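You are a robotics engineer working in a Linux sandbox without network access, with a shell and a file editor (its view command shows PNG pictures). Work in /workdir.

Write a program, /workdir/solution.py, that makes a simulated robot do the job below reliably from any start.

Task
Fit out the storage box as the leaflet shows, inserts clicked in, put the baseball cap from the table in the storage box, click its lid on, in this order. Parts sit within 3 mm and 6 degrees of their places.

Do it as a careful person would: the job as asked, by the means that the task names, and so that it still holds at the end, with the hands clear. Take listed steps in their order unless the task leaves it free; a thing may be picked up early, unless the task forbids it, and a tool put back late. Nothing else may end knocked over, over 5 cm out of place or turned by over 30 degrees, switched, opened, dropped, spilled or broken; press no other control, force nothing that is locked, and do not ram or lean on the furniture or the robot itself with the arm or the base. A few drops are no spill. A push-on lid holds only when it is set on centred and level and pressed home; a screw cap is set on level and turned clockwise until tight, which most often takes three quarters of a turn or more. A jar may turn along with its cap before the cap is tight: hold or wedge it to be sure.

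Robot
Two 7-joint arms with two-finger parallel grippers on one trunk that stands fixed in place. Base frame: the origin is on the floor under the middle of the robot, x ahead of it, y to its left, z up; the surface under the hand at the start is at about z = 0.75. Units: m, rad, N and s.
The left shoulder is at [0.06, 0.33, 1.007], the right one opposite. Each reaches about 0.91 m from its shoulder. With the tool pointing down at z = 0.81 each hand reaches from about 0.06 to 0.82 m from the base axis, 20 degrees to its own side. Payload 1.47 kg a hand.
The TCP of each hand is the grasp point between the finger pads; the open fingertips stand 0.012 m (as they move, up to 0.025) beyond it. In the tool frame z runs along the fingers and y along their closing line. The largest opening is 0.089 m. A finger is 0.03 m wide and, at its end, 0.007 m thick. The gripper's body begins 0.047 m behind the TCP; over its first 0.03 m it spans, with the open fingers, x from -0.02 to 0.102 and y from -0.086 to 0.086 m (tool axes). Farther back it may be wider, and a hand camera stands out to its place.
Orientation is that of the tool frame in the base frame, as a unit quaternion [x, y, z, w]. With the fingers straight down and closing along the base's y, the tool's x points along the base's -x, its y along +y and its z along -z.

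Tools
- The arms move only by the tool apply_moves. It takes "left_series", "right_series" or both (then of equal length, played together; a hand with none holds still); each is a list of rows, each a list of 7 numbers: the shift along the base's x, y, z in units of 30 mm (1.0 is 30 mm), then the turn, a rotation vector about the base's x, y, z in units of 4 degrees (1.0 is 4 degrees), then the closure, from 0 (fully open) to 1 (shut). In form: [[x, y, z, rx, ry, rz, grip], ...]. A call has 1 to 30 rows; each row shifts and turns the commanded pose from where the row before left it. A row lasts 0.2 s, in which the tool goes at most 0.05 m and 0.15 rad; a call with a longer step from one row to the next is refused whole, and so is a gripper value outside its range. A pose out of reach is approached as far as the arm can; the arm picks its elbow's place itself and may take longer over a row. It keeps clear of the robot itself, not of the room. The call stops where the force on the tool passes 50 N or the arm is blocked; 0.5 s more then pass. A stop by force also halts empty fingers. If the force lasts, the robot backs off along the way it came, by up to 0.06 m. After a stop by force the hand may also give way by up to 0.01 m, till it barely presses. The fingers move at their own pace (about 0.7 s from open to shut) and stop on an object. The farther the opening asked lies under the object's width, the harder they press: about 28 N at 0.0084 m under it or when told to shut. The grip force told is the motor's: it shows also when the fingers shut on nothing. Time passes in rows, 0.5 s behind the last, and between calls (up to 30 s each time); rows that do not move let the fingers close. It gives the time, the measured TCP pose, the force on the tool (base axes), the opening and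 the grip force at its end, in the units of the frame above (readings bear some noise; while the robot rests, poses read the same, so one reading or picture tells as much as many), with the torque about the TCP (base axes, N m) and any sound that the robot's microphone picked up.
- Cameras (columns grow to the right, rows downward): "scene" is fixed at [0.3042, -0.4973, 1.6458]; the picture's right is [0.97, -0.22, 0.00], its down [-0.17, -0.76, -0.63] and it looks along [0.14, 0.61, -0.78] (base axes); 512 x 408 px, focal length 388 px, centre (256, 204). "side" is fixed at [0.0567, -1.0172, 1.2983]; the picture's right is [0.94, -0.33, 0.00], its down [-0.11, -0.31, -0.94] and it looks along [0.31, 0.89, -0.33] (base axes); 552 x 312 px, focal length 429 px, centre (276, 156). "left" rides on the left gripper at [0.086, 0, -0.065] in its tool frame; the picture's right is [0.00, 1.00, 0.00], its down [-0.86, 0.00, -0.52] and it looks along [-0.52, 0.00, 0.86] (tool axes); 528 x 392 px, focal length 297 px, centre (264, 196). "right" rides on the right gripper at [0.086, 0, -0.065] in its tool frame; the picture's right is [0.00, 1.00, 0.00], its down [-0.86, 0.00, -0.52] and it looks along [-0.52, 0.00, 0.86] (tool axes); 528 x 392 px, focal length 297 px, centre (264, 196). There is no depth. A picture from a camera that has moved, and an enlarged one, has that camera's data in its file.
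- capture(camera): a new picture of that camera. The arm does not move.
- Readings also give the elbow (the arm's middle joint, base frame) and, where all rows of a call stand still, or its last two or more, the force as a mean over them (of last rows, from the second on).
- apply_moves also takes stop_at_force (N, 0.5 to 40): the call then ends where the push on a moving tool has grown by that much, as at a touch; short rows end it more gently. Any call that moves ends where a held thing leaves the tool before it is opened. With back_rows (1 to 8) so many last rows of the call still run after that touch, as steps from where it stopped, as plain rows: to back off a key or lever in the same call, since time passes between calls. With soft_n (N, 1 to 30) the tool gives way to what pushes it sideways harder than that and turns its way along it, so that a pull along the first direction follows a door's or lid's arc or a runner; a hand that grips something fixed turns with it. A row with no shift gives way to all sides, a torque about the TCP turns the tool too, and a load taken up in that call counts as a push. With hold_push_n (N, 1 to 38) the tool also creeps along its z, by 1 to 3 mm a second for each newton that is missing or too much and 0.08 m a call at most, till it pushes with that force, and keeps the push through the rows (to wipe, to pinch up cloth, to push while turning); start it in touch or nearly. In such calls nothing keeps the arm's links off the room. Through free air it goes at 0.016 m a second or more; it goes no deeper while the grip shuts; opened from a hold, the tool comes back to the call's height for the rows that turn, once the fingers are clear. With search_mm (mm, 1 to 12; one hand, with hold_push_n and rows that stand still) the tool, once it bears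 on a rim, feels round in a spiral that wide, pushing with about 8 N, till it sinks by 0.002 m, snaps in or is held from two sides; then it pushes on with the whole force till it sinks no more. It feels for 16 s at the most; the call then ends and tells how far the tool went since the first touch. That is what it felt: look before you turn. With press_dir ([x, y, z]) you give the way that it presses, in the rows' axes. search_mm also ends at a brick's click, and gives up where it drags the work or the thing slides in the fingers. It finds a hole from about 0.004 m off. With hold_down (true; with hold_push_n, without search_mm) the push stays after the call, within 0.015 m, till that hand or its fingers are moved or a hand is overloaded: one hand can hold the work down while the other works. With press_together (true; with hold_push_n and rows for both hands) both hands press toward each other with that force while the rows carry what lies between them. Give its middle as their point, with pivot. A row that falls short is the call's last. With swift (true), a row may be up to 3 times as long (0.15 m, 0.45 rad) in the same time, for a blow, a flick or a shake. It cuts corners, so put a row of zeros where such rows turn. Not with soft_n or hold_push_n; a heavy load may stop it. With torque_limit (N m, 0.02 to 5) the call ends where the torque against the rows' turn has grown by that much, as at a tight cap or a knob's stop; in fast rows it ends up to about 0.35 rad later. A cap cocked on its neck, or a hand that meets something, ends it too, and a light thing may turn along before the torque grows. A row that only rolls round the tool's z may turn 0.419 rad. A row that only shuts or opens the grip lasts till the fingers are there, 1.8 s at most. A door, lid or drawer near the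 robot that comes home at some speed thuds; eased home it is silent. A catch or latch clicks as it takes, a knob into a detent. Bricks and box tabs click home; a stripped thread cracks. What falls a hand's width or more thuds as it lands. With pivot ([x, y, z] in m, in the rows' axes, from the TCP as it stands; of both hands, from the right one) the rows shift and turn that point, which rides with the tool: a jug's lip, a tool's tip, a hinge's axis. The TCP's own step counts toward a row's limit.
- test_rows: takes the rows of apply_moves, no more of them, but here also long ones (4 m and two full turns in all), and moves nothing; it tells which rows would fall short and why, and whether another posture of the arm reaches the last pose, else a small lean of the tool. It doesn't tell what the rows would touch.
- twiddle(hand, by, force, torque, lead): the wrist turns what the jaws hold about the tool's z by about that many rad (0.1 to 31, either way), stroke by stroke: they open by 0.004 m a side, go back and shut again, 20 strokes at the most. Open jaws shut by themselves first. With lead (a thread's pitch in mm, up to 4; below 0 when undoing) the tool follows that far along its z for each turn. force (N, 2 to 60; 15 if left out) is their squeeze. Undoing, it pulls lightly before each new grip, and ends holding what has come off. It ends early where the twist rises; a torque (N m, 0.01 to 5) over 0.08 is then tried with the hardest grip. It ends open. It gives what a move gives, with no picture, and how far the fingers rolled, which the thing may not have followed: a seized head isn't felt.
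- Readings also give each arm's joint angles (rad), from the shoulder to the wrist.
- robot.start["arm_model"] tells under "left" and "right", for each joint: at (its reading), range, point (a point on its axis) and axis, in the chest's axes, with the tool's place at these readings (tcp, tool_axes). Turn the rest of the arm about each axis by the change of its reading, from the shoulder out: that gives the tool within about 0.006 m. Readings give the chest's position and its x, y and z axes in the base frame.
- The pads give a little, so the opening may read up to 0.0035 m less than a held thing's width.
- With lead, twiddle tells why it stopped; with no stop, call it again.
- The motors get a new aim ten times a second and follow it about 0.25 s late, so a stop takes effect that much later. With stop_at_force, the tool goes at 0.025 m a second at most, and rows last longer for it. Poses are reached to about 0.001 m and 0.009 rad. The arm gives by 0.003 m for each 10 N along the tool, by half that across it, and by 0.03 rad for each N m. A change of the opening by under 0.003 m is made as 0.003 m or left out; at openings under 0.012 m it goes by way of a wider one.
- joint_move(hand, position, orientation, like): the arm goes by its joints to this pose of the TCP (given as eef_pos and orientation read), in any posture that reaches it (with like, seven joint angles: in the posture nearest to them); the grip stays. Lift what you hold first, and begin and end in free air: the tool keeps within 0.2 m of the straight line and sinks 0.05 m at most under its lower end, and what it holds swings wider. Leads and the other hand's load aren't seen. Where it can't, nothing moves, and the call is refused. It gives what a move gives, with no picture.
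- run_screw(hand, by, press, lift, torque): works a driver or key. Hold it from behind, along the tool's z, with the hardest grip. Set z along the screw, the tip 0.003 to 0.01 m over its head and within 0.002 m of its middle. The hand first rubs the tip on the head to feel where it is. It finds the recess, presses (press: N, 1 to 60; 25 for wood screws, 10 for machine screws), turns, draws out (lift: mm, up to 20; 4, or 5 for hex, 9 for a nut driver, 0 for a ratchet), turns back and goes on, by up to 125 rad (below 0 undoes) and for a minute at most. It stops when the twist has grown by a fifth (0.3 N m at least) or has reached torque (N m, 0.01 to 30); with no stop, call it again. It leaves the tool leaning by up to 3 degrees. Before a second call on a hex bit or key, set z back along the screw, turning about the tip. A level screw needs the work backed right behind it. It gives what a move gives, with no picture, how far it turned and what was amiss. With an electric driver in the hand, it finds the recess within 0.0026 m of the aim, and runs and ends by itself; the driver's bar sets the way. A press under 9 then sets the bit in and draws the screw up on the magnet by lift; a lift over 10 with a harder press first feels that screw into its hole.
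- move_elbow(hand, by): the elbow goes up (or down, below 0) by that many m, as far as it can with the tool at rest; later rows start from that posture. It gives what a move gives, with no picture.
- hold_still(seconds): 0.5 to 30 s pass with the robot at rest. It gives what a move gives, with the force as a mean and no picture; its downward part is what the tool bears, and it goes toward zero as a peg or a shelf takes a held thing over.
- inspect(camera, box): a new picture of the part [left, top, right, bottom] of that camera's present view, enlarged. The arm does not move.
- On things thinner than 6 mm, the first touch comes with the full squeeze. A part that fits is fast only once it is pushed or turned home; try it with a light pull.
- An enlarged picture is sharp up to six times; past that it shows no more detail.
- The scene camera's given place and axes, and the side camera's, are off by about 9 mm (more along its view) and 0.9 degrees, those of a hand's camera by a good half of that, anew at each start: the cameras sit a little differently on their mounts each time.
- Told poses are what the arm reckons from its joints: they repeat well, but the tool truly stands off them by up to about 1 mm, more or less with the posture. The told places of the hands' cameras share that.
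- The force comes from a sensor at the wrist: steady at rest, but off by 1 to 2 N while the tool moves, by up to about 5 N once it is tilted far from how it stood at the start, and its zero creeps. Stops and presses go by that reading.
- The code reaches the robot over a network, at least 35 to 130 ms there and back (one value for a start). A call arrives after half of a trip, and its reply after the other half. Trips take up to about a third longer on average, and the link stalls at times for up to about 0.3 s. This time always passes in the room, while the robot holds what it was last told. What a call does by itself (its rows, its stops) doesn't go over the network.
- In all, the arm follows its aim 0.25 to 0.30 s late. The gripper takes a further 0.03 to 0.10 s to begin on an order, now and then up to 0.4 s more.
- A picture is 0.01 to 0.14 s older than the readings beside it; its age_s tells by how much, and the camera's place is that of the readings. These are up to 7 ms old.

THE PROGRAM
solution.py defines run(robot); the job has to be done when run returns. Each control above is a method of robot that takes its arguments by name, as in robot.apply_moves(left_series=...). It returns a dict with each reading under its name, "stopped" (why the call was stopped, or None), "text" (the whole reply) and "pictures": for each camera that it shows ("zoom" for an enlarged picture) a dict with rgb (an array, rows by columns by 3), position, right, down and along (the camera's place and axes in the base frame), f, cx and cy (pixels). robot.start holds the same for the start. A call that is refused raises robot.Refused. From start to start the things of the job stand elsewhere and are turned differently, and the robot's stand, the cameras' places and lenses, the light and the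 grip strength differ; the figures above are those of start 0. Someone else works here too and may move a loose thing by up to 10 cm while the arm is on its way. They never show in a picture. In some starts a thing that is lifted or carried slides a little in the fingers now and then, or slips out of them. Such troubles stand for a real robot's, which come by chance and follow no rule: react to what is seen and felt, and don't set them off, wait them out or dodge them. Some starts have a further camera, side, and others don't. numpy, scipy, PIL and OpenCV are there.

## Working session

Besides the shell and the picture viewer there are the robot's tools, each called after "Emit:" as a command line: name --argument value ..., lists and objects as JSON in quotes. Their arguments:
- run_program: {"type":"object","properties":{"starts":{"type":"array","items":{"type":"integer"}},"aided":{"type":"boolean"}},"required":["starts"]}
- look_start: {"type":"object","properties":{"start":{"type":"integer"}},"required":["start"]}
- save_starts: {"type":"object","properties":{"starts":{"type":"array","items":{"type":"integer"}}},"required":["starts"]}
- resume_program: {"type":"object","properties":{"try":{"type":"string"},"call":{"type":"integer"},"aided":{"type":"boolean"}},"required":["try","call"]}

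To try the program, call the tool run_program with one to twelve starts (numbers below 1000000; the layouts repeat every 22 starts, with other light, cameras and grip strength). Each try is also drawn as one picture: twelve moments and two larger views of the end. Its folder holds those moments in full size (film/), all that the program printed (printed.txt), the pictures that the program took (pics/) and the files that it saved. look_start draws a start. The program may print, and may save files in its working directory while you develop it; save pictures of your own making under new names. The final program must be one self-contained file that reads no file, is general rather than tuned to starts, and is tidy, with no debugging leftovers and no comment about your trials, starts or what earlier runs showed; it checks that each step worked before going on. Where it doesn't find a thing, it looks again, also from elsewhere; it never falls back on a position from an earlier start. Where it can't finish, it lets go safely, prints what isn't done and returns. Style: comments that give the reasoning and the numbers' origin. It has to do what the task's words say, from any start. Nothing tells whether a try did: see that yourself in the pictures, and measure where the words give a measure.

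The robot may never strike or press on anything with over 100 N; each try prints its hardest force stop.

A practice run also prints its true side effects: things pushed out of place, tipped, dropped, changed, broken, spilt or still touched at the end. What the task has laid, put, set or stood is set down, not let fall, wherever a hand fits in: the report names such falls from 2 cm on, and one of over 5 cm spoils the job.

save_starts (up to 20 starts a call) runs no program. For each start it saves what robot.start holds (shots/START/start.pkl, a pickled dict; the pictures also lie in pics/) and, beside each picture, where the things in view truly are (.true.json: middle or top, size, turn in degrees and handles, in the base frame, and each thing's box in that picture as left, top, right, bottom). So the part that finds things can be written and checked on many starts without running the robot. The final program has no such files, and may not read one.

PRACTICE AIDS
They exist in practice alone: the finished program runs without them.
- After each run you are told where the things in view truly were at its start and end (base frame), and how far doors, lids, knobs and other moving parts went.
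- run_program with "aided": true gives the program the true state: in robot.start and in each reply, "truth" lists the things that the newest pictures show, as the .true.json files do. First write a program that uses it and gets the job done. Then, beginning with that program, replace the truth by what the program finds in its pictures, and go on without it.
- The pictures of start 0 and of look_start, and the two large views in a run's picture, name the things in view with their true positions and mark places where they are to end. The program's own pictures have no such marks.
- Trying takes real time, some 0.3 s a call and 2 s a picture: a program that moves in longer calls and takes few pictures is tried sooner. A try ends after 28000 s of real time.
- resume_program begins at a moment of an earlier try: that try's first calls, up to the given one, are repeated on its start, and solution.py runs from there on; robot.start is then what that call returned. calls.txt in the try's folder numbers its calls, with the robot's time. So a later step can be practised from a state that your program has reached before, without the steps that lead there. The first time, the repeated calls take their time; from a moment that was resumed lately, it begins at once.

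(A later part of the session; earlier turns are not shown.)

```bash
cd /workdir && cat src/e_job.py
```

```text
# ---------------------------------------------------------------- the job

# Points that the cameras are held over, from this height, when a thing is looked for. Together the views
# take in all of the table that the arms reach.
LOOKOUTS = [np.array([x, y, TABLE]) for x, y in ((0.42, -0.36), (0.45, -0.12), (0.35, -0.55), (0.70, -0.25), (0.50, 0.0),
                                                 (0.58, 0.30), (0.72, 0.05), (0.32, 0.15), (0.50, 0.62))]
LOOKOUT_HEIGHT = 0.42
PARKED = {"left": Pose(hand(30, 20), (0.42, 0.55, 1.02)), "right": Pose(hand(-40, 20), (0.36, -0.58, 1.02))}
INSERTS = [(Rest, REST_SEAT)] + [(Ring, peg) for peg in RING_PEGS] + [(Capsule, socket) for socket in SOCKETS]
PLAY = 0.004                  # of the support in the box, each way
TRIES = 14                    # a step
FIRM = 46                     # N: push fits take up to 45, and the robot stops itself at 50


class Job:
    """What is known of the things on the table, and the steps of the job."""

    def __init__(self, robot):
        readings = dict(robot.start, stopped=None)
        self.robot = robot
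        self.left, self.right = Arm(robot, "left", readings), Arm(robot, "right", readings)
        self.arm = self.left                      # the one at work
        self.board = self.box = self.cap = self.support = None
        self.loose, self.seated = [], []          # parts seen lying about; (kind, seat) of those that are home
        self.fitted = False                       # whether the support is in the box
        self.nearest_lid = None                   # the least x at which the lid's near end is on the table
        self.lid_lifted = False
        self.mishap = None                        # where the hand was when something last went wrong
        self.let_go = None                        # how to get the hand safely off what it is working on

    # ----- looking

    def use(self, arm):
        """Get the other arm out of this one's way."""
        other = self.right if arm is self.left else self.left
        if apart(other.pose.t, PARKED[other.side].t) > 0.02:
            other.travel(PARKED[other.side], within=0.01)
        self.arm = arm
        return arm

    def arm_near(self, point):
        """Both arms see the middle of the table; there the one at work goes on."""
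        return self.left if point[1] > 0.1 else self.right if point[1] < -0.25 else self.arm

    def look_at(self, point, distance, arm=None):
        """A view of a point on the table, from as nearly straight above as the arm allows."""
        arm = self.use(arm or self.arm_near(point))
        point = np.array([*point[:2], TABLE])
        poses = (looking_at(point, distance, facing, slant)
                 for slant in (0, -15, 15, -30, 30, 45) for facing in (0, arm.azimuth(point)))
        pose = next((pose for pose in poses if arm.reaches(pose, fold=2.8)), PARKED[arm.side])
        arm.travel(pose.shifted(max(0, TRAVEL - 0.06 - pose.t[2]) * UP))
        return arm.look()

    def search(self, name, finder, near, distance, arm=None):
        """Find a thing, first where it should be and then from each lookout, and measure it from straight above."""
        lookouts = [(point, LOOKOUT_HEIGHT) for point in sorted(LOOKOUTS, key=lambda p: apart(p, near))]
        for point, height in [(near, distance), (near, LOOKOUT_HEIGHT + 0.03)] + lookouts:
            for _ in range(3):
                found = finder(self.look_at(point, height, arm))
                if found is None:
                    break
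                if height == distance and apart(found.t, point) < 0.03:
                    return found
                point, height = found.t, distance
        raise Trouble(f"the {name} is nowhere to be seen")

    def likeliest(self, point):
        """Where to look first for a thing last seen at this point: under the hand, if it has just been lost."""
        mishap, self.mishap = self.mishap, None
        return point if mishap is None else mishap

    def on_table(self, points):
        """Which points are neither on the leaflet, whose drawings look like the parts, nor beyond the table's near edge."""
        x, y = np.moveaxis(points[..., :2], -1, 0)
        behind_box = (x > self.box.t[0] + 0.19) & (y > self.box.t[1] - 0.17) if self.box else (x > self.board.t[0] + 0.38)
        return (x > 0.15) & (y < 0.8) & ~behind_box

    def at_seat(self, kind, seat):
        # Round parts go in with the hand along the box; the rest's flat sides make it face across.
        return self.support * Pose.level(*seat, PLATE + kind.middle, 0 if kind is Rest else 90)

    def note_parts(self, view, wanted=None):
        """Enter the loose parts that a view shows, and give them. Those that are gone from it are struck out.
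        The wanted kind is looked for in any attitude."""
        seen = [part for kind in (Rest, Ring, Capsule) for part in find_parts(kind, view)]
        for fallen in find_fallen(wanted, view) if wanted in (Rest, Ring) else ():
            same = [part for part in seen if part.kind is wanted and apart(part.t, fallen.t) < 0.02]
            if all(part.share < fallen.share - 0.2 for part in same):
                seen = [part for part in seen if part not in same] + [fallen]
        seen = [part for part in seen if self.on_table(part.t)
                and not any(kind is part.kind and apart(part.t, self.at_seat(kind, seat).t) < 0.012 for kind, seat in self.seated)]
        for new, old in product(seen, self.loose):
            if old.sure and new.kind is old.kind and apart(old.t, new.t) < 0.025:
                new.follow(old)
        self.loose = seen + [old for old in self.loose if old.shows_in(view) or not view.shows(old.corners).all()
                             if all(new.kind is not old.kind or apart(old.t, new.t) > 0.02 for new in seen)]
        return seen

    def note_support(self, pose):
        self.support = Pose.level(*pose.t, pose.yaw)
        if self.fitted:
            # The box's own lines are too faint to better the 4 mm that the support can be off its middle.
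            self.box = Pose.level(*pose.t[:2], TABLE, wrap(pose.yaw + 90, 180) - 90)

    def track_support(self, view, shifts=(0,)):
        """Follow the support's small shifts; tells whether it was seen about where it was."""
        fits = [fit_pose([view], self.support.shifted([x, y, 0]), support_contours, [0.003, 0.003, 0.001, 0.2, 0.2, 1], (8, 4, 2, 2))
                for x, y in product(shifts, shifts)]
        pose, share, count = max(fits, key=lambda fit: fit[1])
        if share < 0.55 or count < 40:
            return False
        self.note_support(pose)
        return True

    def locate_support(self, near):
        pose = self.search("crown support", find_support, near, 0.36, self.left)
        self.note_support(pose)
        return Part(Support, pose)

    def locate_box(self):
        if self.fitted:
            self.locate_support(self.support.t)
        else:
            self.box = self.search("box", lambda view: find_clear(view, BOX_LINES, TABLE), self.box.t, 0.38, self.left)

    def locate_cap(self, near):
        self.cap = self.search("cap", lambda view: find_cap(view, self.on_table), near, 0.36, self.left)

    def seek(self, kind):
        """A loose part of this kind, freshly measured."""
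        if kind is Support:
            return self.locate_support(self.likeliest(self.support.t))
        known = [part for part in self.loose if part.kind is kind]
        near = self.likeliest(max(known, key=lambda part: (part.sure, part.t[1])).t if known else self.board.t)

        def finder(view):
            seen = [part for part in self.note_parts(view, kind) if part.kind is kind]
            return min(seen, key=lambda part: apart(part.t, near), default=None)

        return self.search(kind.name, finder, near, 0.25)

    def survey(self):
        """Calibrate both hand cameras and find everything but the lid."""
        views = []
        for arm, points in ((self.right, LOOKOUTS[:4]), (self.left, LOOKOUTS[4:])):
            self.use(arm)
            pictures, places = [], []
            for point in points:
                arm.travel(looking_at(point, LOOKOUT_HEIGHT, 0))
                pictures.append(arm.picture())
                places.append(arm.pose.t)
                if len(pictures) > 1 and calibrate(arm.eye, pictures):
                    break
            else:
                raise Trouble(f"the {arm.side} camera doesn't show its fingers clearly")
            balance(arm.eye, pictures)
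            views += [View(picture, arm.eye, tcp) for picture, tcp in zip(pictures, places)]
        self.board = find_board(views) or self.search("board", lambda view: find_board([view]), LOOKOUTS[1], LOOKOUT_HEIGHT)
        # The closer looks begin from what these views show, or else from beside the board.
        beside = Pose(None, self.board.t + [0.2, 0.3, 0])
        self.support = next(filter(None, map(find_support, views[::-1])), self.board)
        self.box = find_clear(views[-1], BOX_LINES, TABLE) or beside
        self.locate_box()
        for view in views:
            self.note_parts(view)
        self.locate_cap(next(filter(None, (find_cap(view, self.on_table) for view in views[::-1])), beside).t)

    def ground(self):
        seated = [Part(kind, self.at_seat(kind, seat)) for kind, seat in self.seated]
        return chart_ground(self.board, self.box, self.cap, self.loose + seated, self.support if self.fitted else None)

    # ----- taking, carrying and setting down

    def reach_down(self, arm, target, ground, within=0.003):
        """Come down to a pose: briskly while there is room all round, feeling the way where there isn't."""
        tight = ground.depth(target(hand_points(round(arm.gap, 3))), 0.010) + 0.010
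        arm.travel(target.shifted(max(0, tight) * UP), within)
        if tight > 0:
            arm.move(target, 0.005, within, guard=8)

    def pick(self, arm, part, grip, ground):
        """Take a part and lift it clear. Gives its pose in the tool's frame."""
        self.use(arm).open_to(grip.opening)
        self.reach_down(arm, ground.stance(part) * grip.lowered.shifted(0.05 * UP), ground)
        view = arm.look()
        seen = Part.fitted(part.kind, view, [part.pose], [0.005] * 3 + [5] * 3, (10, 5, 2, 2))
        if seen.share < 0.6 or apart(seen.t, part.t) > 0.012:
            # A part that leans on something may fit badly and still be there.
            if seen.share > 0.6 or not part.shows_in(view):
                raise Trouble(f"the {part.kind.name} is no longer where it was")
            seen = part
        stance = ground.stance(seen)
        lowered, tool = stance * grip.lowered, stance * grip.tool
        arm.move(stance * grip.lowered.shifted(0.035 * UP), 0.01, 0.0015)
        arm.move(lowered, 0.004, 0.001, guard=8)
        if grip.short:
            arm.move(tool, 0.004, 0.001, guard=8)
        arm.open_to(min(grip.width, part.kind.width) - SQUEEZE)
        if not arm.gripping:
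            raise Trouble(f"the fingers missed the {part.kind.name}")
        self.let_go = lambda: self.set_down(arm, part.kind, grip.held, lowered, grip.opening, ground)
        if grip.short:
            arm.shift(lowered.t - tool.t + 0.003 * UP, 0.006)
        arm.shift(0.03 * UP, 0.006)
        if part.kind is Support:
            arm.shift(way_out(arm, seen.corners, self.cap, self.box))
        return grip.held

    def carry(self, arm, kind, held, target, height, ground):
        """Carry a part to that height above a pose: low over the table if the arm can keep to that line and
        go on down from there, else by the joints."""
        points = np.r_[hand_points(kind.width), held(kind.corners), held(0.5 * kind.corners)]
        path = ground.over(arm.line_to(target.shifted(height * UP), 0.03), points)
        if arm.can_follow(path + [target]):
            arm.follow(path)
        else:
            arm.travel(Pose(target.R, (*target.t[:2], max(TRAVEL, path[-1].t[2]))))
        arm.move(path[-1], 0.012, 0.002)

    def set_down(self, arm, kind, held, tool, opening, ground):
        """Carry a part to where it stands with the tool about at this pose, lower it till it does, and let go."""
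        self.carry(arm, kind, held, tool, 0.03, ground)
        arm.move(tool.shifted(0.012 * UP), 0.005, 0.0015, guard=6)
        arm.touch(0.024)
        self.release(arm, opening)

    def release(self, arm, opening):
        self.let_go = None
        arm.open_to(opening)
        arm.shift(0.045 * UP, 0.006)

    def set_aside(self, part, ground):
        """Put a part down in the open, turned if need be, a step nearer to how the left hand has to take it."""
        arms = [self.left, self.right]
        for grips, arm in product((proper_grips, rough_grips), sorted(arms, key=lambda arm: arm is not self.arm)):
            for grip in islice(free_grips(arm, part, ground, grips), 4):
                spot = free_spot(arm, arms, part, grip, ground, self.board.t[0] - 0.06)
                if spot:
                    self.set_down(arm, part.kind, self.pick(arm, part, grip, ground), spot[0], grip.opening, ground)
                    if part.kind is Support:
                        self.support = spot[1].pose
                    else:
                        self.loose.append(spot[1])
                    self.mishap = spot[1].t
                    arm.open_to(OPEN_GAP)
                    return True
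        drag = part.kind is not Support and free_drag(self.left, part, ground)
        if drag:
            self.use(self.left)
            self.drag(part.kind.name, *drag, 0)
            self.left.rise()
            self.left.open_to(OPEN_GAP)
            self.loose.append(Part(part.kind, part.pose.shifted(drag[2]), sure=part.sure))
            self.mishap = self.loose[-1].t
        return bool(drag)

    def fetch(self, kind):
        """Get a part of this kind into the left hand, held as it has to go in. Gives its pose in the tool's frame."""
        for _ in range(8):
            part = self.seek(kind)
            self.loose = [other for other in self.loose if other is not part]
            ground = self.ground()
            grip = next((grip for grip in free_grips(self.left, part, ground, proper_grips) if grip.seats), None)
            if grip:
                return self.pick(self.left, part, grip, ground)
            if not self.set_aside(part, ground):
                # What is in the way may have been moved since it was seen.
                self.loose += [part] * (kind is not Support)
                self.locate_box()
                self.locate_cap(self.cap.t)
                raise Trouble(f"neither hand can get at the {kind.name}")
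        raise Trouble(f"the {kind.name} won't lie so that it can be taken")

    def in_hand(self, view, kind, held):
        """Where a part really sits in the left hand; as it was believed to, if the view doesn't tell."""
        tool = self.left.pose
        guesses = [tool * held.nudged(np.multiply(kind.slide, [k, k, 0, 0, 0, 0])) for k in (0, -1.5, 1.5)]
< truncated lines 281-371 >
...)
        home = Pose.level(*(left.pose * held).t[:2], self.at_seat(kind, seat).t[2])
        self.release(left, kind.width + 0.005)
        rise = self.fingertips_on(home((0, 0, kind.middle)), hand(facing_of(left.pose.R), 15), max(0, kind.width - 0.026))
        if rise is None or abs(rise) > 0.005:
            raise Trouble(f"the {kind.name} is not felt in its seat")
        if not left.snapped:
            left.press(10 if kind is Rest else FIRM)       # the rest only sits on its pegs
        left.shift(0.03 * UP)
        if kind is not Rest and not left.snapped:
            self.loose.append(Part(kind, home * OVER, sure=True))
            raise Trouble(f"the {kind.name} doesn't click in this way up")
        self.seated.append((kind, seat))
        left.rise()
        left.open_to(OPEN_GAP)

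    def check_inserts(self):
        """Look that all are still home, and fit again any that has been knocked out."""
        self.locate_box()
        view = self.left.look()
        for kind, seat in INSERTS:
            part = Part.fitted(kind, view, [self.at_seat(kind, seat)], [0.002] * 3 + [1] * 3, (3, 2, 2))
            tr("check", kind.name, part.share, part.t - self.at_seat(kind, seat).t, part.shows_in(view))
            if (kind, seat) in self.seated and part.share < 0.4 and not part.shows_in(view):
                self.seated.remove((kind, seat))
        for kind, seat in INSERTS:
            if (kind, seat) not in self.seated:
                self.insert(kind, seat)

    def centre_support(self):
        """The support can slide PLAY each way from the box's middle, more than the 3 mm allowed, and the clear
        walls can't be seen well enough to centre it. So it is held by a ring and pushed till the box slides
        along with it, and then drawn back by its play; first across the box, then along it."""
        left = self.left
        ring = Part(Ring, self.at_seat(Ring, RING_PEGS[0]))
        grip = Grip(ring, self.box.yaw + 90, 25, 0.003, 0.006, spare=0.010)
        tool = grip.tool.shifted(ring.t - Ring.middle * UP)
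        left.open_to(grip.opening)
        self.reach_down(left, tool, self.ground(), 0.001)
        left.open_to(grip.width - SQUEEZE)
        if not left.gripping:
            raise Trouble("the fingers missed the ring")
        for way in self.box.R.T[:2]:
            start = left.pose
            for distance in (2 * PLAY + 0.002, PLAY + 0.002):
                left.move(start.shifted(distance * way), 0.002, 0.0006)
        self.release(left, grip.opening)
        left.rise()
        left.open_to(OPEN_GAP)
        self.locate_box()

    # ----- the cap

    def put_cap(self):
        left = self.left
        self.locate_cap(self.likeliest(self.cap.t))
        facing = wrap(self.cap.yaw, 180)
        if apart(self.cap.pinch, self.box.t) < 0.12:          # the hand fits into the box only lengthwise
            facing = self.box.yaw + 90

        def pinching(R):
            return Pose(R, (self.cap.pinch - R @ [0, 0, tip_depth(0)]) * [1, 1, 0] + (TABLE + 0.024) * UP)

        R = next((R for R in (hand(facing, lean) for lean in (25, 35, 45, 10)) if left.reaches(pinching(R))), None)
        if R is None:
            raise Trouble("the cap is out of reach")
        left.open_to(0.06)
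        self.reach_down(left, pinching(R).shifted(0.08 * UP), self.ground())
        again = find_cap(left.look(), self.on_table)
        if again is None or apart(again.pinch, self.cap.pinch) > 0.05:
            raise Trouble("the cap is no longer where it was")
        self.cap.pinch = again.pinch
        tool = pinching(R)
        left.move(Pose(R, (*tool.t[:2], left.pose.t[2])), 0.005, guard=8)
        left.touch(left.pose.t[2] - tool.t[2] + 0.01)
        left.open_to(0)
        tr("cap pinch", left.pose.t, left.gap, left.read("grasp_force"))
        if not left.gripping:
            raise Trouble("the fingers caught no cloth")

        def put_back():
            left.move(Pose(R, (*tool.t[:2], left.pose.t[2])), 0.012)
            left.move(tool.shifted(0.035 * UP), 0.012)
            self.release(left, 0.04)

        self.let_go = put_back
        # Pinched at the flower it hangs 155 mm. Its back lands first, and is left lying as the hand draws
        # the brim's way; that spreads it along the box.
        left.shift((TABLE + 0.29 - left.pose.t[2]) * UP, 0.012)
        back = 1 if abs(wrap(self.cap.yaw - facing)) < 90 else -1
        for y, z in ((0.04, 0.29), (0.04, 0.18), (0.008, 0.13), (-0.017, 0.10), (-0.017, 0.075)):
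            left.move(Pose(hand(self.box.yaw + 90, 25), self.box((0, back * y, z))), 0.012)
        self.release(left, 0.04)
        left.rise()
        left.open_to(OPEN_GAP)
        view = self.look_at(self.box.t, 0.43, left)
        self.track_support(view)
        cap = find_cap(view, self.on_table, TABLE + BOX_RIM)
        if cap:
            tr("cap in box", np.abs(self.box.inverse()(cap.outline)[:, :2]).max(axis=0))
        if cap is None or (np.abs(self.box.inverse()(cap.outline)[:, :2]) > [0.109, 0.176]).any():
            raise Trouble("the cap is not all inside the box")

    # ----- the lid

    def drag_lid(self, point, by, gap=0.06):
        """Spread, the fingertips keep the lid from turning."""
        self.drag("lid", point, hand(self.left.azimuth(point), 15), by, gap)

    def bring_lid_to_edge(self):
        """Slide the lid till the corner to be pinched stands out. Gives its pose and the grip on it."""
        left = self.left
        near = self.box.t + [-0.05, 0.3, 0]
        for _ in range(6):
            lid = self.search("lid", lambda view: find_clear(view, LID_LINES, TABLE), near, 0.36, left)
            edge = find_table_edge(left.look(), lid)
            if edge is None:
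                raise Trouble("the table's edge is not seen beside the lid")
            # The table is known to be under the board, and under the lid where that lay at first.
            self.nearest_lid = self.nearest_lid or min(lid.t[0], self.board.t[0] - 0.1 + LID_SIZE[1])
            place, grip = plan_lid(left, lid, self.box, edge, self.nearest_lid)
            tr("lid", lid.t, lid.yaw, edge, place.t - lid.t, 90 - bearing(grip.R[:, 2]))
            if abs(wrap(place.yaw - lid.yaw)) > 1:
                # Drawn at one end by a single point, it turns about the other.
                end = max(([0, y, LID_TOP] for y in (-0.11, 0.11)), key=lambda end: apart(lid(end), place(end)))
                self.drag_lid(lid(end), place(end) - lid(end), 0)
            elif apart(place.t, lid.t) > 0.004:
                # The fingertips stay on the side that has the table under it.
                by = place.t - lid.t
                self.drag_lid(lid.t + [0, -0.03, LID_TOP], by + 0.002 * unit(by))
            else:
                return lid, grip
            left.open_to(OPEN_GAP)
            near = place.t
        raise Trouble("the lid won't slide out over the table's edge")

    def lay_lid(self):
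        left = self.left
        lid, grip = self.bring_lid_to_edge()
        tool = lid * grip
        back = -(LID_PINCH + 0.015) * tool.R[:, 2]
        left.open_to(0.045)
        left.rise()
        left.repose(tool.shifted(back + 0.21 * UP), SIDEWAYS)

        def put_back():
            if left.gripping:
                left.rise(LID_CARRY)
                left.move(Pose(tool.R, (*tool.t[:2], LID_CARRY)), 0.015)
                left.move(tool, 0.008)
            self.leave_lid()

        self.let_go = put_back
        left.move(tool.shifted(back + 0.03 * UP), 0.012)
        left.move(tool.shifted(back), 0.005, 0.001, guard=8)
        # The fingers close to less than the lid's thickness once the skirt is behind the pad.
        for deeper in (0, 0.006):
            left.open_to(0.045)
            left.move(tool.shifted(deeper * tool.R[:, 2]), 0.005, 0.0015, guard=6)
            left.open_to(0)
            if 0.005 < left.gap < LID_TOP - 0.0012:
                break
        else:
            left.open_to(0.045)
            raise Trouble("the fingers have no deep hold on the lid")
        self.lid_lifted, left.snapped = True, False
        left.shift(0.03 * UP, 0.005)
        left.shift([0, -0.03, LID_CARRY - left.pose.t[2]], 0.01)
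        laid = self.box * LID_LAID * grip
        left.move(Pose(laid.R, (*laid.t[:2], LID_CARRY)), 0.015, 0.001)
        left.move(laid.shifted(0.07 * UP), 0.01)
        left.shift(laid.t - left.pose.t, 0.005, stop_at_force=6)
        left.open_to(0.055)
        left.move(laid.shifted(-0.006 * UP), 0.004, guard=6)
        self.leave_lid()

    def leave_lid(self):
        """Draw the open, level fingers off the lid, and turn the hand down again."""
        left, self.let_go = self.left, None
        left.open_to(max(0.045, left.gap))
        left.shift(-(LID_PINCH + 0.015) * left.pose.R[:, 2], 0.006)
        left.rise(TRAVEL + 0.07)
        left.travel(looking_at(self.box(LID_LAID.t * [0, 0.5, 0]), 0.45, 0))

    def lid_on_box(self, expected):
        """The lid's pose in the box's frame, or None if it is not seen lying there."""
        self.left.open_to(OPEN_GAP)
        for aside in (0, 0.05):
            view = self.look_at(self.box(expected.t / 2 + [aside, 0, 0]), 0.45, self.left)
            self.track_support(view, (0, -0.012, 0.012))
            lid = find_clear(view, LID_LINES, TABLE + LID_SEAT + 0.003, tilt=2)
            if lid and apart(lid.t, self.box.t) < 0.15:
                return self.box.inverse() * lid
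        return None

    def shove_lid(self, lid, by, along=0.0):
        """Move the lid on the box by a step along the box's x or y, pushing at a point that far along the skirt.
        Pushed 6 mm farther than it needs, the skirt meets the box and squares the lid."""
        left, way = self.left, unit(by)
        point = (self.box * lid)(-way * [*LID_SIZE[:2], 0] + along * np.abs(way[[1, 0, 2]]))
        way, distance = self.box.R @ way, np.linalg.norm(by) + 0.006
        # The shut fingers come down 8 mm outside the skirt, to 8 mm under it; their edge is 15.5 mm off their middle.
        tips = point - 0.0235 * way - 0.008 * UP
        hands = (turn(way, roll) @ hand(bearing(way) + flip) for roll in (0, 20, -20, 40, -40) for flip in (0, 180))
        tools = (Pose(R, tips - R @ [0, 0, tip_depth(0)]) for R in hands)
        tool = next((tool for tool in tools if left.reaches(tool) and left.reaches(tool.shifted(distance * way))), None)
        if tool is None:
            return self.drag_lid((self.box * lid)((0, 0, LID_TOP)), distance * way)
        left.open_to(0)
        left.travel(tool.shifted(0.045 * UP))
        left.move(tool, 0.006, 0.0015, guard=6)
        # A step in the lid's underside catches on the rim 14 mm from home, and has to be lifted 2 mm. So the
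        # fingers rub up and down as they push, by less than the skirt's 7 mm so that it can't pass over the rim.
        teeth = min(6, int(distance / 0.005))
        left.shift((distance + 0.008 - 0.005 * teeth) * way, 0.005)
        up, down = np.r_[0.002 * way + 0.0017 * UP, 0, 0, 0], np.r_[-0.0005 * way - 0.00255 * UP, 0, 0, 0]
        left.play(([up] * 3 + [down] * 2) * teeth)
        left.shift(-0.008 * way)
        left.shift(0.04 * UP)

    def press_lid(self):
        left, point = self.left, self.box((0, 0, LID_SEAT + LID_TOP + 0.003))
        if self.fingertips_on(point, hand(left.azimuth(point)), 0) is None:
            raise Trouble("the lid is not felt on the box")
        left.press(FIRM)
        left.shift(0.02 * UP)

    def close_lid(self):
        left = self.left
        lid = self.lid_on_box(LID_LAID) if self.lid_lifted else None
        if lid is None:
            self.lay_lid()
            lid = self.lid_on_box(LID_LAID) or LID_LAID
        for _ in range(8):
            # The end that is farther off to the side is seen to first, if the rim would catch there.
            end = max((-0.1, 0.1), key=lambda y: abs(lid((0, y, 0))[0]))
            aside, ahead = lid((0, end, 0))[0], lid.t[1]
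            tr("lid on box", lid.t, lid.yaw, lid.R[2])
            if max(abs(aside), abs(ahead)) < 0.007:
                self.press_lid()
                if left.snapped:
                    left.rise(TRAVEL + 0.1)
                    return
            if abs(aside) > 0.010 or abs(aside) > max(0.006, abs(ahead)):
                self.shove_lid(lid, [-aside, 0, 0], end)
            elif abs(ahead) > 0.006:
                self.shove_lid(lid, [0, -ahead, 0])
            else:
                # The picture can't tell so small an offset, but the side whose skirt rides on the rim is 7 mm high.
                slope = lid.R[2, :2] * LID_SIZE[:2]
                self.shove_lid(lid, 0.003 * np.sign(lid.R[2]) * np.eye(3)[np.abs(slope).argmax()])
            lid = self.lid_on_box(Pose()) or Pose(None, LID_SEAT * UP)
        raise Trouble("the lid doesn't click")

    # ----- going through them

    def recover(self):
        """Set down what is held, and get the hand up and open."""
        arm, self.mishap = self.arm, self.arm.pose.t
        let_go, self.let_go = self.let_go, None
        if let_go and (arm.gripping or abs(arm.pose.R[2, 2]) < 0.1):
            let_go()
            self.mishap = arm.pose.t
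        arm.open_to(arm.gap + 0.006)
        arm.rise()
        arm.open_to(OPEN_GAP)

    def attempt(self, name, step):
        """Try a step till it works. Slips come by chance; any other trouble ends the tries if it comes thrice running."""
        troubles, self.left.missed, self.right.missed = [], [], []
        for _ in range(TRIES):
            try:
                step()
                return True
            except (Trouble, self.robot.Refused) as trouble:
                print(f"{name}: {trouble}")
                troubles.append(trouble)
            for _ in range(2):
                try:
                    self.recover()
                    break
                except (Trouble, self.robot.Refused) as trouble:
                    print(f"{name}, letting go: {trouble}")
            if [str(t) for t in troubles[-3:] if not isinstance(t, Slip)] == [str(troubles[-1])] * 3:
                break
        return False

    def steps(self):
        return [("looking over the table", self.survey),
                ("laying in the crown support", self.place_support),
                *((f"fitting a {kind.name}", partial(self.insert, kind, seat)) for kind, seat in INSERTS),
                ("checking the inserts", self.check_inserts),
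                ("centring the crown support", self.centre_support),
                ("putting in the cap", self.put_cap),
                ("clicking the lid on", self.close_lid)]


def run(robot):
    job = Job(robot)
    steps = job.steps()
    for k, (name, step) in enumerate(steps):
        if not job.attempt(name, step):
            print("Not done: " + "; ".join(name for name, _ in steps[k:]))
            return
    print("The box is fitted out, the cap is in it and the lid is clicked on.")
```

```bash
cd /workdir && sed -n 275,375p src/e_job.py
```

```text
        raise Trouble(f"the {kind.name} won't lie so that it can be taken")

    def in_hand(self, view, kind, held):
        """Where a part really sits in the left hand; as it was believed to, if the view doesn't tell."""
        tool = self.left.pose
        guesses = [tool * held.nudged(np.multiply(kind.slide, [k, k, 0, 0, 0, 0])) for k in (0, -1.5, 1.5)]
        part = Part.fitted(kind, view, guesses, kind.slide, (10, 5, 2, 2), kind.held_contours)
        return tool.inverse() * part.pose if part.share > 0.5 else held

    def fingertips_on(self, point, R, gap):
        """Set the fingertips' lowest edge down on a point. Gives how far above it they met something, or None."""
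        left = self.left
        left.rise(min(left.pose.t[2] + 0.02, point[2] + 0.045))
        left.open_to(gap)
        tool = tips_on(point, R, gap)
        left.travel(tool.shifted(0.03 * UP))
        left.move(tool.shifted(0.014 * UP), 0.005, 0.0008, guard=6)
        return left.pose.t[2] - tool.t[2] if left.touch(0.022) else None

    def drag(self, name, point, R, by, gap):
        """Drag a thing along with the fingertips on this point of its top."""
        left = self.left
        if self.fingertips_on(point, R, gap) is None:
            raise Trouble(f"the {name} is not felt where it should be")
        left.shift(-0.002 * UP)
        left.shift(by, 0.005, settle=1)
        left.shift(0.03 * UP)

    # ----- the inserts

    def lies_home(self, support):
        """Level and low about where the box is, it can only be inside, though it may have shoved the box along."""
        local = self.box.inverse() * support.pose
        return apart(local.t, (0, 0)) < 0.04 and local.t[2] < 0.012 and local.tilt < 3 and abs(local.yaw) < 15

    def lay_support(self):
        left = self.left
        held = self.fetch(Support)
        goal = self.box.shifted(BOX_FLOOR * UP)
        self.carry(left, Support, held, goal * held.inverse(), 0.115, self.ground())
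        tool = goal * self.in_hand(left.look(), Support, held).inverse()
        left.move(tool.shifted(0.115 * UP), within=0.001)
        left.move(tool.shifted(0.016 * UP), 0.005, 0.001, guard=4)
        if not left.touch(0.030):
            raise Trouble("the support meets no floor")
        # Opened any wider, the gripper's linkage would meet the box's wall.
        self.release(left, 0.011)
        left.rise()
        left.open_to(OPEN_GAP)
        return self.locate_support(goal.t)

    def place_support(self):
        support = None if self.mishap is None else self.seek(Support)
        if support and not self.lies_home(support):
            # Lying in the box or on it, it hides the box's lines.
            ground = self.ground()
            if ground.in_box(support.t) or support.corners[:, 2].max() > TABLE + 0.07:
                if not self.set_aside(support, ground):
                    raise Trouble("neither hand can get at the crown support")
            self.locate_box()
            support = None
        support = support or self.lay_support()
        if not self.lies_home(support):
            raise Trouble("the support doesn't lie flat on the box's floor")
        self.fitted = True
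        self.note_support(support.pose)
        # The cap may have lain on the support and been drawn along.
        self.locate_cap(self.cap.t)

    def insert(self, kind, seat):
        left = self.left
        if self.mishap is not None:
            self.locate_box()
        held = self.fetch(kind)

        def aim(height):
            return (self.at_seat(kind, seat) * held.inverse()).shifted(height * UP)

        self.carry(left, kind, held, aim(0), 0.11, self.ground())
        view = left.look()
        held = self.in_hand(view, kind, held)
        if not self.track_support(view):
            raise Trouble("the support is no longer where it was")
        left.snapped = False
        # Pegs and sockets take a part from 2 mm off. One that has slid unseen is off the way the hand faces.
        for shift in (0, 0.003, -0.003):
            left.move(aim(0.025), 0.012, 0.0015)
            view = left.look()
            held = self.in_hand(view, kind, held)
            self.track_support(view)
            left.move(aim(0.018).shifted(shift * self.at_seat(kind, seat).R[:, 0]), 0.004, 0.0006)
            if left.touch(0.026) and left.pose.t[2] < aim(0.006).t[2]:
                break
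        else:
            raise Trouble(f"the {kind.name} doesn't go into its seat")
        # A firm push would slide it in the grip, so that is left to the fingertips.
        left.press(6)
        home = Pose.level(*(left.pose * held).t[:2], self.at_seat(kind, seat).t[2])
        self.release(left, kind.width + 0.005)
        rise = self.fingertips_on(home((0, 0, kind.middle)), hand(facing_of(left.pose.R), 15), max(0, kind.width - 0.026))
        if rise is None or abs(rise) > 0.005:
```

```bash
cd /workdir && cat src/d_plan.py
```

```text
# ---------------------------------------------------------------- planning grips

@lru_cache(None)
def hand_points(gap):
    """Points all over the fingers, the gripper, its camera and the wrist, in the tool frame."""
    linkage = np.interp(gap, [0.004, 0.040, OPEN_GAP], [0.0586, 0.073, 0.086])
    body = np.array([[[-0.016, -linkage, -0.075], [0.016, linkage, -0.040]],
                     [[-0.037, -0.060, -0.160], [0.037, 0.060, -0.060]],
                     [[-0.057, -0.025, -0.135], [-0.037, 0.025, -0.100]],         # the box on its back
                     [[0.068, -0.018, -0.160], [0.104, 0.018, -0.047]],           # the camera on its stalk
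                     [[-0.055, -0.055, -0.300], [0.055, 0.055, -0.160]]])
    grids = [np.meshgrid(*(np.linspace(a, b, int((b - a) / step) + 2) for a, b in zip(*block)))
             for blocks, step in ((finger_blocks(gap), 0.008), (body, 0.02)) for block in blocks]
    return np.concatenate([np.stack(grid, -1).reshape(-1, 3) for grid in grids])


class Ground:
    """Heights on a grid over the table: of the floor that parts may lie on, and of all that stands on it.
    What clears them where it ends up also clears them on its way straight down."""
    CELL, CORNER, SHAPE = 0.002, np.array([0.0, -0.8]), (900, 560)
    MARGINS = (0.002, 0.005, 0.010, 0.020, 0.040)

    def __init__(self):
        self.floor = np.full(self.SHAPE, TABLE, np.float32)
        self.top = self.floor.copy()
        self.widened = {}

    def cells(self, points):
        cells = np.round((np.asarray(points)[..., :2] - self.CORNER) / self.CELL).astype(np.int32)
        return np.clip(cells, 0, np.array(self.SHAPE[::-1], np.int32) - 1)

    def cover(self, points):
        return cv2.fillConvexPoly(np.zeros(self.SHAPE, np.uint8), cv2.convexHull(self.cells(points)), 1) > 0

    def stand(self, points, top=None):
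        """Enter a convex thing, as high all over as its highest point."""
        cover = self.cover(points)
        self.top[cover] = np.maximum(self.top[cover], points[:, 2].max() if top is None else top)

    def hollow(self, points):
        """Enter a level surface in place of whatever stood there before."""
        self.top[self.cover(points)] = points[:, 2].mean()

    def lay(self, points):
        """Enter a level surface that parts may lie on."""
        self.hollow(points)
        self.floor[self.cover(points)] = points[:, 2].mean()

    def floor_at(self, points):
        return self.floor[tuple(self.cells(points).T[::-1])]

    def in_box(self, points):
        return (self.floor_at(points) == np.float32(TABLE + BOX_FLOOR + PLATE)).any()

    def bears_flat(self, part):
        """Whether a part surely lies level. A picture tells the rest's tilt to 3 degrees and the others' only to 7,
        but mostly a tilt comes from lying half on the board, or on something in the box."""
        propped = self.floor_at(part.corners).max() > self.floor_at(part.t) or self.in_box(part.t)
        return not propped and abs(wrap(part.pose.tilt, 180)) < (6 if part.kind is Rest else 14)

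    def depth(self, points, margin):
        """How far the points would have to rise to clear everything within a margin sideways."""
        if margin not in self.widened:
            size = 2 * round(margin / self.CELL) + 1
            self.widened[margin] = cv2.dilate(self.top, cv2.getStructuringElement(cv2.MORPH_ELLIPSE, (size, size)))
        return (self.widened[margin][tuple(self.cells(points).T[::-1])] - points[:, 2]).max()

    def buried(self, points):
        """How many of the points lie inside something."""
        return (self.top[tuple(self.cells(points).T[::-1])] > points[:, 2]).sum()

    def room(self, points):
        """The widest of the margins by which the points stay clear of everything sideways; 0 if none."""
        return max(takewhile(lambda margin: self.depth(points, margin) < -0.0005, self.MARGINS), default=0.0)

    def over(self, poses, points):
        """A path through the poses' places, raised till the tool's points pass 2 cm over and beside everything.
        It stays as low as that allows, so that what slips out has no great way to fall."""
        heights = np.array([pose.t[2] + self.depth(pose(points), 0.020) + 0.020 for pose in poses])
        heights[[0, -1]] = np.maximum(heights[[0, -1]], [poses[0].t[2], poses[-1].t[2]])
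        # The arm cuts corners, so it climbs a step early, and by 25 mm a step at most.
        steps = np.abs(np.subtract.outer(*[np.arange(len(poses))] * 2))
        heights = (heights - 0.025 * np.maximum(steps - 1, 0)).max(axis=1)
        climb = np.arange(poses[0].t[2], heights[0] - 1e-4, 0.02)
        return [Pose(pose.R, (*pose.t[:2], z)) for pose, z in zip(poses[:1] * len(climb) + poses, np.r_[climb, heights])]

    def stance(self, part):
        """A frame at the part's underside, level for all but a slanting support; its x runs along the part.
        The floor's height is surer than a picture's, unless the part is clearly propped up."""
        if part.kind is Support and part.pose.tilt > 6:
            return part.pose
        floor, underside = self.floor_at(part.pose.t), part.pose.t[2] - (0 if part.kind is Support else part.height / 2)
        return Pose.level(*part.pose.t[:2], floor if underside < floor + 0.003 else underside, part.yaw)


def chart_ground(board, box, cap, parts, fitted):
    """The ground with these things on it; `fitted` is the support's pose once it is in the box."""
    ground = Ground()
    ground.lay(board(BOARD_OUTLINE[0]))
    # The leaflet leans behind the box. It is given a wide berth, since it is not measured.
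    ground.stand(box.t + np.array([[x, y, 0.4] for x in (0.24, 0.6) for y in (-0.17, 0.3)]))
    ground.stand(box(rounded_rectangle(0.113, 0.180, 0.050, BOX_RIM)[0]))
    for inset, z in ((0.0, 0.075), (0.0035, 0.050), (0.007, 0.027)):          # its walls taper
        ground.hollow(box(rounded_rectangle(0.105 - inset, 0.172 - inset, 0.040, z)[0]))
    ground.lay(box(rounded_rectangle(0.094, 0.161, 0.040, BOX_FLOOR + PLATE)[0]))
    if fitted is not None:
        for rib, k in product(RIBS, range(14)):
            ground.stand(fitted(np.r_[rib[k:k + 2] - [0.002, 0, 0], rib[k:k + 2] + [0.002, 0, 0]]))
        for centre in SOCKETS:
            ground.stand(fitted(circle(0.0137, SOCKET_TOP, centre)[0]))
        for centre in RING_PEGS + [(x, REST_SEAT[1]) for x in (-0.022, 0.022)]:
            ground.stand(fitted(circle(0.005, 0.0165, centre)[0]))
    if cap is not None:
        ground.stand(cap.outline, TABLE + 0.06)
    for part in parts:
        ground.stand(part.corners)
    return ground


class Grip:
    """One way to take a part, in the frame of its stance. The fingers' lowest corner is `clear` above the
    underside, the middle of their tips `ahead` of the point `at`. They come down `spare` wider than needed
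    and `short` of their place, and go the rest of the way level.
    seats: the part can go into the box like this. put: the hand's axes for setting it down, facing x."""

    def __init__(self, part, facing, lean, clear, ahead=0.0, at=(0, 0), width=None, spare=0.016, short=0.0,
                 seats=False, put=None, cost=0.0):
        self.lean, self.short, self.seats, self.cost = lean, short, seats, cost + (spare < 0.01) + 100 * short
        self.put = hand(0, lean) if put is None else put
        self.width = round(width or part.kind.width, 3)
        self.opening = self.width + spare
        R = hand(facing, lean)
        lowest = (block_corners(finger_blocks(self.width)) @ R[2]).min()
        reach = ahead - tip_depth(self.width) * np.sin(np.radians(lean))
        self.tool = Pose(R, reach * heading(facing) + [*at, clear - lowest])
        self.lowered = self.tool.shifted(-short * heading(facing))
        if part.kind is Support:
            inside = Pose()
        else:
            inside = Pose(turn(UP, facing) if seats else turn(UP, -part.yaw) @ part.pose.R, part.height / 2 * UP)
        self.held = self.tool.inverse() * inside


def proper_grips(part, flat):
    """The ways of taking a part that seat it or turn it. The leans that seat it keep the camera and the
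    gripper's back off the box's walls: 15 degrees across the box, 25 along it. A quarter turn about the
    closing line raises the end that the hand faces; leaning back by more than 25 degrees would put the
    camera on the table, forward by more than 65 the gripper's back."""
    kind, all_round = part.kind, range(0, 360, 15)
    for spare in (0.016, 0.008):
        grip = partial(Grip, part, spare=spare)
        if kind is Support:
            # By a rib, where its arch is high. The wrist can't roll to face the robot, so in the box the
            # hand faces the ribs' end.
            for x, y, lean in product((-RIB_X, RIB_X), (0.040, 0.025, 0.055), (0, 15)):
                yield grip(90, lean, 0.018, at=(x, y), seats=True, cost=40 * abs(y - 0.04) + lean / 50)
        elif part.lying and kind is Rest:
            # Set down rolled by more than 30 degrees, it topples onto its underside.
            for facing in (0, 180):
                way = np.sign(np.cross(heading(part.yaw + facing), part.pose.R[:, 2])[2])
                yield grip(facing, 0, 0.020, width=2 * Rest.middle, put=turn([way, 0, 0], 42) @ hand(0))
        elif part.lying:
            for facing in (0,) if part.sure else (0, 180):
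                yield grip(facing, -25, *((0.002, 0.003) if kind is Capsule else (0.008, 0.008)), put=hand(0, 65))
        elif part.upside_down and kind is Rest:
            # Held near one end and stood on the other, it keeps the hand high enough to turn it past upright.
            for facing in (0, 180):
                yield grip(facing, -25, 0.003, 0.035, put=hand(0, 85))
        elif part.upside_down and kind is Ring:
            for facing in all_round:
                yield grip(facing, -25, 0.0015, put=hand(0, 65))
        elif part.upside_down:
            # Set down tilted by 50 degrees or more it falls on its side, and which way its top then points is known.
            for facing, lean in product(all_round, (25, 35)):
                yield grip(facing, lean, 0.013, 0.005, put=hand(0, -25), cost=(35 - lean) / 20)
        elif flat and kind is Rest:
            # The higher grip gets the fingers over the board's edge.
            for facing, clear in product((0, 180), (0.003, 0.0095)):
                yield grip(facing, 15, clear, seats=True, cost=200 * clear)
        elif flat:
            # A capsule's lower 13 mm stay free for the socket, which is 9.4 mm deep.
            for facing in all_round:
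                yield grip(facing, 25, *((0.013, 0.005) if kind is Capsule else (0.0015, 0.006)), seats=True)


def rough_grips(part, _):
    """Many more ways, good only for getting a part into the open. Gripped askew, it turns as the fingers shut."""
    kind, leans, spares = part.kind, (-25, -10, 0, 10, 25, 40, 55), (0.016, 0.008)
    if kind is Support:
        for x, y, facing, lean, clear, spare in product((-RIB_X, RIB_X), (0.040, 0.025, 0.055), (90, -90), (0, 15, -15),
                                                        (0.018, 0.030), (*spares, 0.005)):
            yield Grip(part, facing, lean, clear, at=(x, y), spare=spare, cost=40 * abs(y - 0.04) + abs(lean) / 50 + 100 * clear)
        return
    breadth = 2 * kind.middle if kind is Rest and part.lying else kind.width
    between = 0.030 if kind is Rest else 2 * kind.middle          # its length, as far as a finger is wide
    offsets = (0, -0.025, 0.025) if kind is Rest else (0, -0.007, 0.007)
    # The tips have to pass a lying cylinder's axis.
    shares = (0.12, 0.35) if part.lying and kind is not Rest else (0.12, 0.35, 0.6)
    for facing in (0, 15, -15, 180, 165, -165) if kind is Rest else range(0, 360, 15):
        along, across = np.abs(heading(facing)[:2]) if part.lying or kind is Rest else (1, 0)
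        # Coming down short gets the fingers under the box's flared wall from outside.
        for lean, offset, share, spare, short in product(leans, offsets, shares, spares, (0, 0.025)):
            for ahead in {lean / 4 * MM + offset, min(0, lean / 4 * MM) + min(0, offset)}:
                yield Grip(part, facing, lean, share * part.height, ahead, width=breadth * along + between * across, spare=spare, short=short,
                           cost=5 * share + abs(lean - 15) / 40 + 150 * abs(ahead - lean / 4 * MM) + 2 * across * (along + 0.5))


def free_grips(arm, part, ground, grips):
    """Those of the grips that the arm can make without touching anything else, best first."""
    stance, rated = ground.stance(part), []
    for grip in grips(part, ground.bears_flat(part)):
        tool = stance * grip.lowered
        if not (grip.short and ground.in_box(part.t)):
            room = ground.room(tool(np.r_[hand_points(grip.opening), hand_points(grip.width)]))
            if room:
                rated.append((grip.cost + 0.008 / room + abs(arm.roll(tool)) / 120, grip, tool))
    for _, grip, tool in sorted(rated, key=lambda r: r[0]):
        if arm.reaches(tool, ground) and arm.reaches(Pose(tool.R, (*tool.t[:2], TRAVEL))):
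            yield grip


def free_drag(arm, part, ground):
    """Where no grip fits, the shut fingertips may still get onto a part and draw it to where one does.
    Gives the point to touch, the tool's axes and the shift, or None."""
    stance = ground.stance(part)
    core = part.kind.corners * (1 - 0.003 / part.kind.corners.max(axis=0))          # what it only grazes will guide it
    body = part.pose(np.r_[core, 0.7 * core, 0.4 * core]) * [1, 1, 0] + (stance.t[2] + 0.004) * UP
    points = [stance((x, 0, part.height)) for x in ((0, -0.02, 0.02) if part.kind is Rest else (0,))]
    ways = [heading(direction) for direction in range(0, 360, 30)]
    for distance in (0.01, 0.02, 0.03, 0.045, 0.06):
        # It may be touching something now, but must not be drawn into more.
        ways = [way for way in ways if ground.buried(body + distance * way) <= ground.buried(body)]
        for way in ways:
            by = distance * way
            if ground.buried(body + by):
                continue
            hands = (hand(facing, lean) for lean in (0, 15, 30, 45) for facing in range(0, 360, 30))
            tools = ((point, tips_on(point, R, 0)) for R in hands for point in points)
            point, tool = next(((point, tool) for point, tool in tools
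                                if all(ground.room(tool(hand_points(0)) + share * by) for share in (0, 0.5, 1)) and arm.reaches(tool, ground)),
                               (None, None))
            if tool and any(free_grips(arm, Part(part.kind, part.pose.shifted(by)), ground, rough_grips)):
                return point, tool.R, by + 0.005 * way
    return None


def settled(part, floor):
    """How a part that is let go in its pose comes to rest on a floor."""
    axis = part.pose.R[:, 2]
    R = axes_from(axis * [1, 1, 0], np.cross(axis, UP)) if part.lying else axes_from(np.sign(axis[2]) * UP, part.pose.R[:, 0])
    return Part(part.kind, Pose(R, (*part.t[:2], floor + (0 if part.kind is Support else part.height / 2))), sure=part.sure)


def free_spot(arm, arms, part, grip, ground, nearest_x):
    """Where to set a part down in the open, so that the next grip stands it up or takes it to the box: the
    tool's pose and the part as it will lie there, or None. The spots lie where both arms (left first) reach."""
    kind, rated = part.kind, []
    for x, y, roll in product(np.arange(nearest_x, 0.62, 0.03), np.arange(-0.21, 0.22, 0.03),
                              range(-150, 151, 15 if kind is Support else 50)):
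        R = turn(UP, arm.azimuth(np.array([x, y, 0])) + roll) @ grip.put @ grip.held.R
        corners = kind.corners @ R.T
        footprint = np.concatenate([share * corners for share in np.linspace(0, 1, 6)]) * [1, 1, 0] + [x, y, 0]
        floors = ground.floor_at(np.r_[footprint, corners + 0.012 * unit(corners) + [x, y, 0]])
        # Small parts need a level floor; the support may lie over the board's edge.
        if kind is not Support and np.ptp(floors) > 0.001 or ground.in_box(footprint):
            continue
        room = ground.room(footprint + (floors.max() + 0.002) * UP)
        if room > 0.005:
            pose = Pose(R, (x, y, floors.max() - corners[:, 2].min()))
            rated.append((0.04 / room + 8 * np.hypot(x - 0.47, y) + abs(roll) / 120, pose, floors.max()))
    for _, pose, floor in sorted(rated, key=lambda r: r[0])[:300]:
        tool, after = pose * grip.held.inverse(), settled(Part(kind, pose, sure=part.sure), floor)
        if ground.room(tool(hand_points(grip.opening))) > 0.002 and arm.reaches(tool, ground):
            if any(any(free_grips(other, after, ground, proper_grips)) for other in arms[:1 + after.lying]):
                return tool, after
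    return None


# The lid has no handle and is wider than the jaws. It is pinched flat at its near left corner, where
# that stands out over the table's edge. It is hollow and would droop between flat pads. With its skirt
# behind the pads, which end 42 mm from the tips, the lower finger curls up into the hollow and holds it
# within 10 degrees of level, and it can't slide out.
LID_PINCH, LID_GAP = 0.051, 0.012
LID_CARRY = TABLE + 0.23      # its far corner, 0.38 m out, clears the rim even if it droops by twice as much
LID_SEAT = 0.093              # its lower edge above the table when it lies on the box
# That hold only lets go downward, so the lid is laid on the long rims with the pinched end standing out
# by the finger's length, and slid home along them.
LID_OUT = 0.066
LID_LAID = Pose.level(0, -LID_OUT, LID_SEAT)
SIDEWAYS = np.array([-1.3, 1.1, 0.05, 1.15, 1.4, 1.7, -0.7])      # the left arm's posture for a level hand there


def lid_grip(angle):
    """The tool in the lid's frame, its fingers level and turned that far from the lid's length towards the robot's right."""
    half_x, half_y, radius = LID_SIZE
    along = heading(90 - angle)
    corner = np.array([radius - half_x, radius - half_y, LID_TOP / 2])
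    return Pose(np.c_[np.cross(UP, along), UP, along], corner + (LID_PINCH - radius - tip_depth(LID_GAP)) * along)


def plan_lid(arm, lid, box, edge, nearest_x):
    """Where to slide the lid, and the grip on it, so that the arm is neither stretched at the table's edge
    nor folded up at the box. Nearer than nearest_x it would stand out over the table's near edge as well,
    and tip; farther than the box it would come near the leaflet."""
    rated = []
    if abs(wrap(lid.yaw + 90)) > 8:
        lid = Pose.level(*lid.t, -90)
    slides = [x - lid.t[0] for x in [lid.t[0], *np.arange(nearest_x, box.t[0], 0.03)] if x > nearest_x - 0.01]
    for angle, slide in product(range(15, 76, 5), slides):
        grip = lid_grip(angle)
        low = (lid * grip)(hand_points(0.045))
        outward = edge + 0.008 - low[low[:, 2] < TABLE + 0.004, 1].min()
        place = lid.shifted([slide, max(outward, min(0, edge - 0.04 - lid.t[1])), 0])
        if place.t[1] > edge - 0.035:            # it would tip off
            continue
        pick, put = place * grip, box * LID_LAID * grip
        back = -pick.R[:, 2]
        for spare in (0.035, 0.015):
            out = spare * heading(arm.azimuth(pick((0, 0, -0.25))))
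            postures = [SIDEWAYS]
            for pose in (pick.shifted(out), pick.shifted(0.06 * back + out), pick.shifted((LID_CARRY - TABLE) * UP),
                         put, put.shifted(-0.066 * put.R[:, 2])):
                postures.append(arm.chain.solve(pose, postures[-1]))
                if postures[-1] is None:
                    break
            else:
                folded = max(0, postures[-1][3] - 2.7)
                rated.append((8 * folded + abs(angle - 35) / 40 + 10 * abs(slide) + 0.02 / spare, place, grip))
                break
    if not rated:
        raise Trouble("the arm can't both take the lid where it lies and reach the box with it")
    return min(rated, key=lambda r: r[0])[1:]


def way_out(arm, corners, cap, box):
    """The shortest level shift that draws the lifted support out from under the cap and stays off the box."""
    def hull(points):
        return cv2.convexHull(points[:, :2].astype(np.float32))

    def meets(points, outline):
        return cv2.intersectConvexConvex(hull(points), hull(outline))[0] > 0

    walls = box(rounded_rectangle(0.110, 0.177, 0.050, 0)[0])
    for distance, direction in product(np.arange(0, 0.17, 0.02), range(0, 360, 15)):
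        by = distance * heading(direction)
        if not meets(corners + by, cap.outline) and not (distance and meets(np.r_[corners + by / 8, corners + by], walls)):
            if not distance or arm.reaches(arm.pose.shifted(by)):
                return by
    return np.zeros(3)
```

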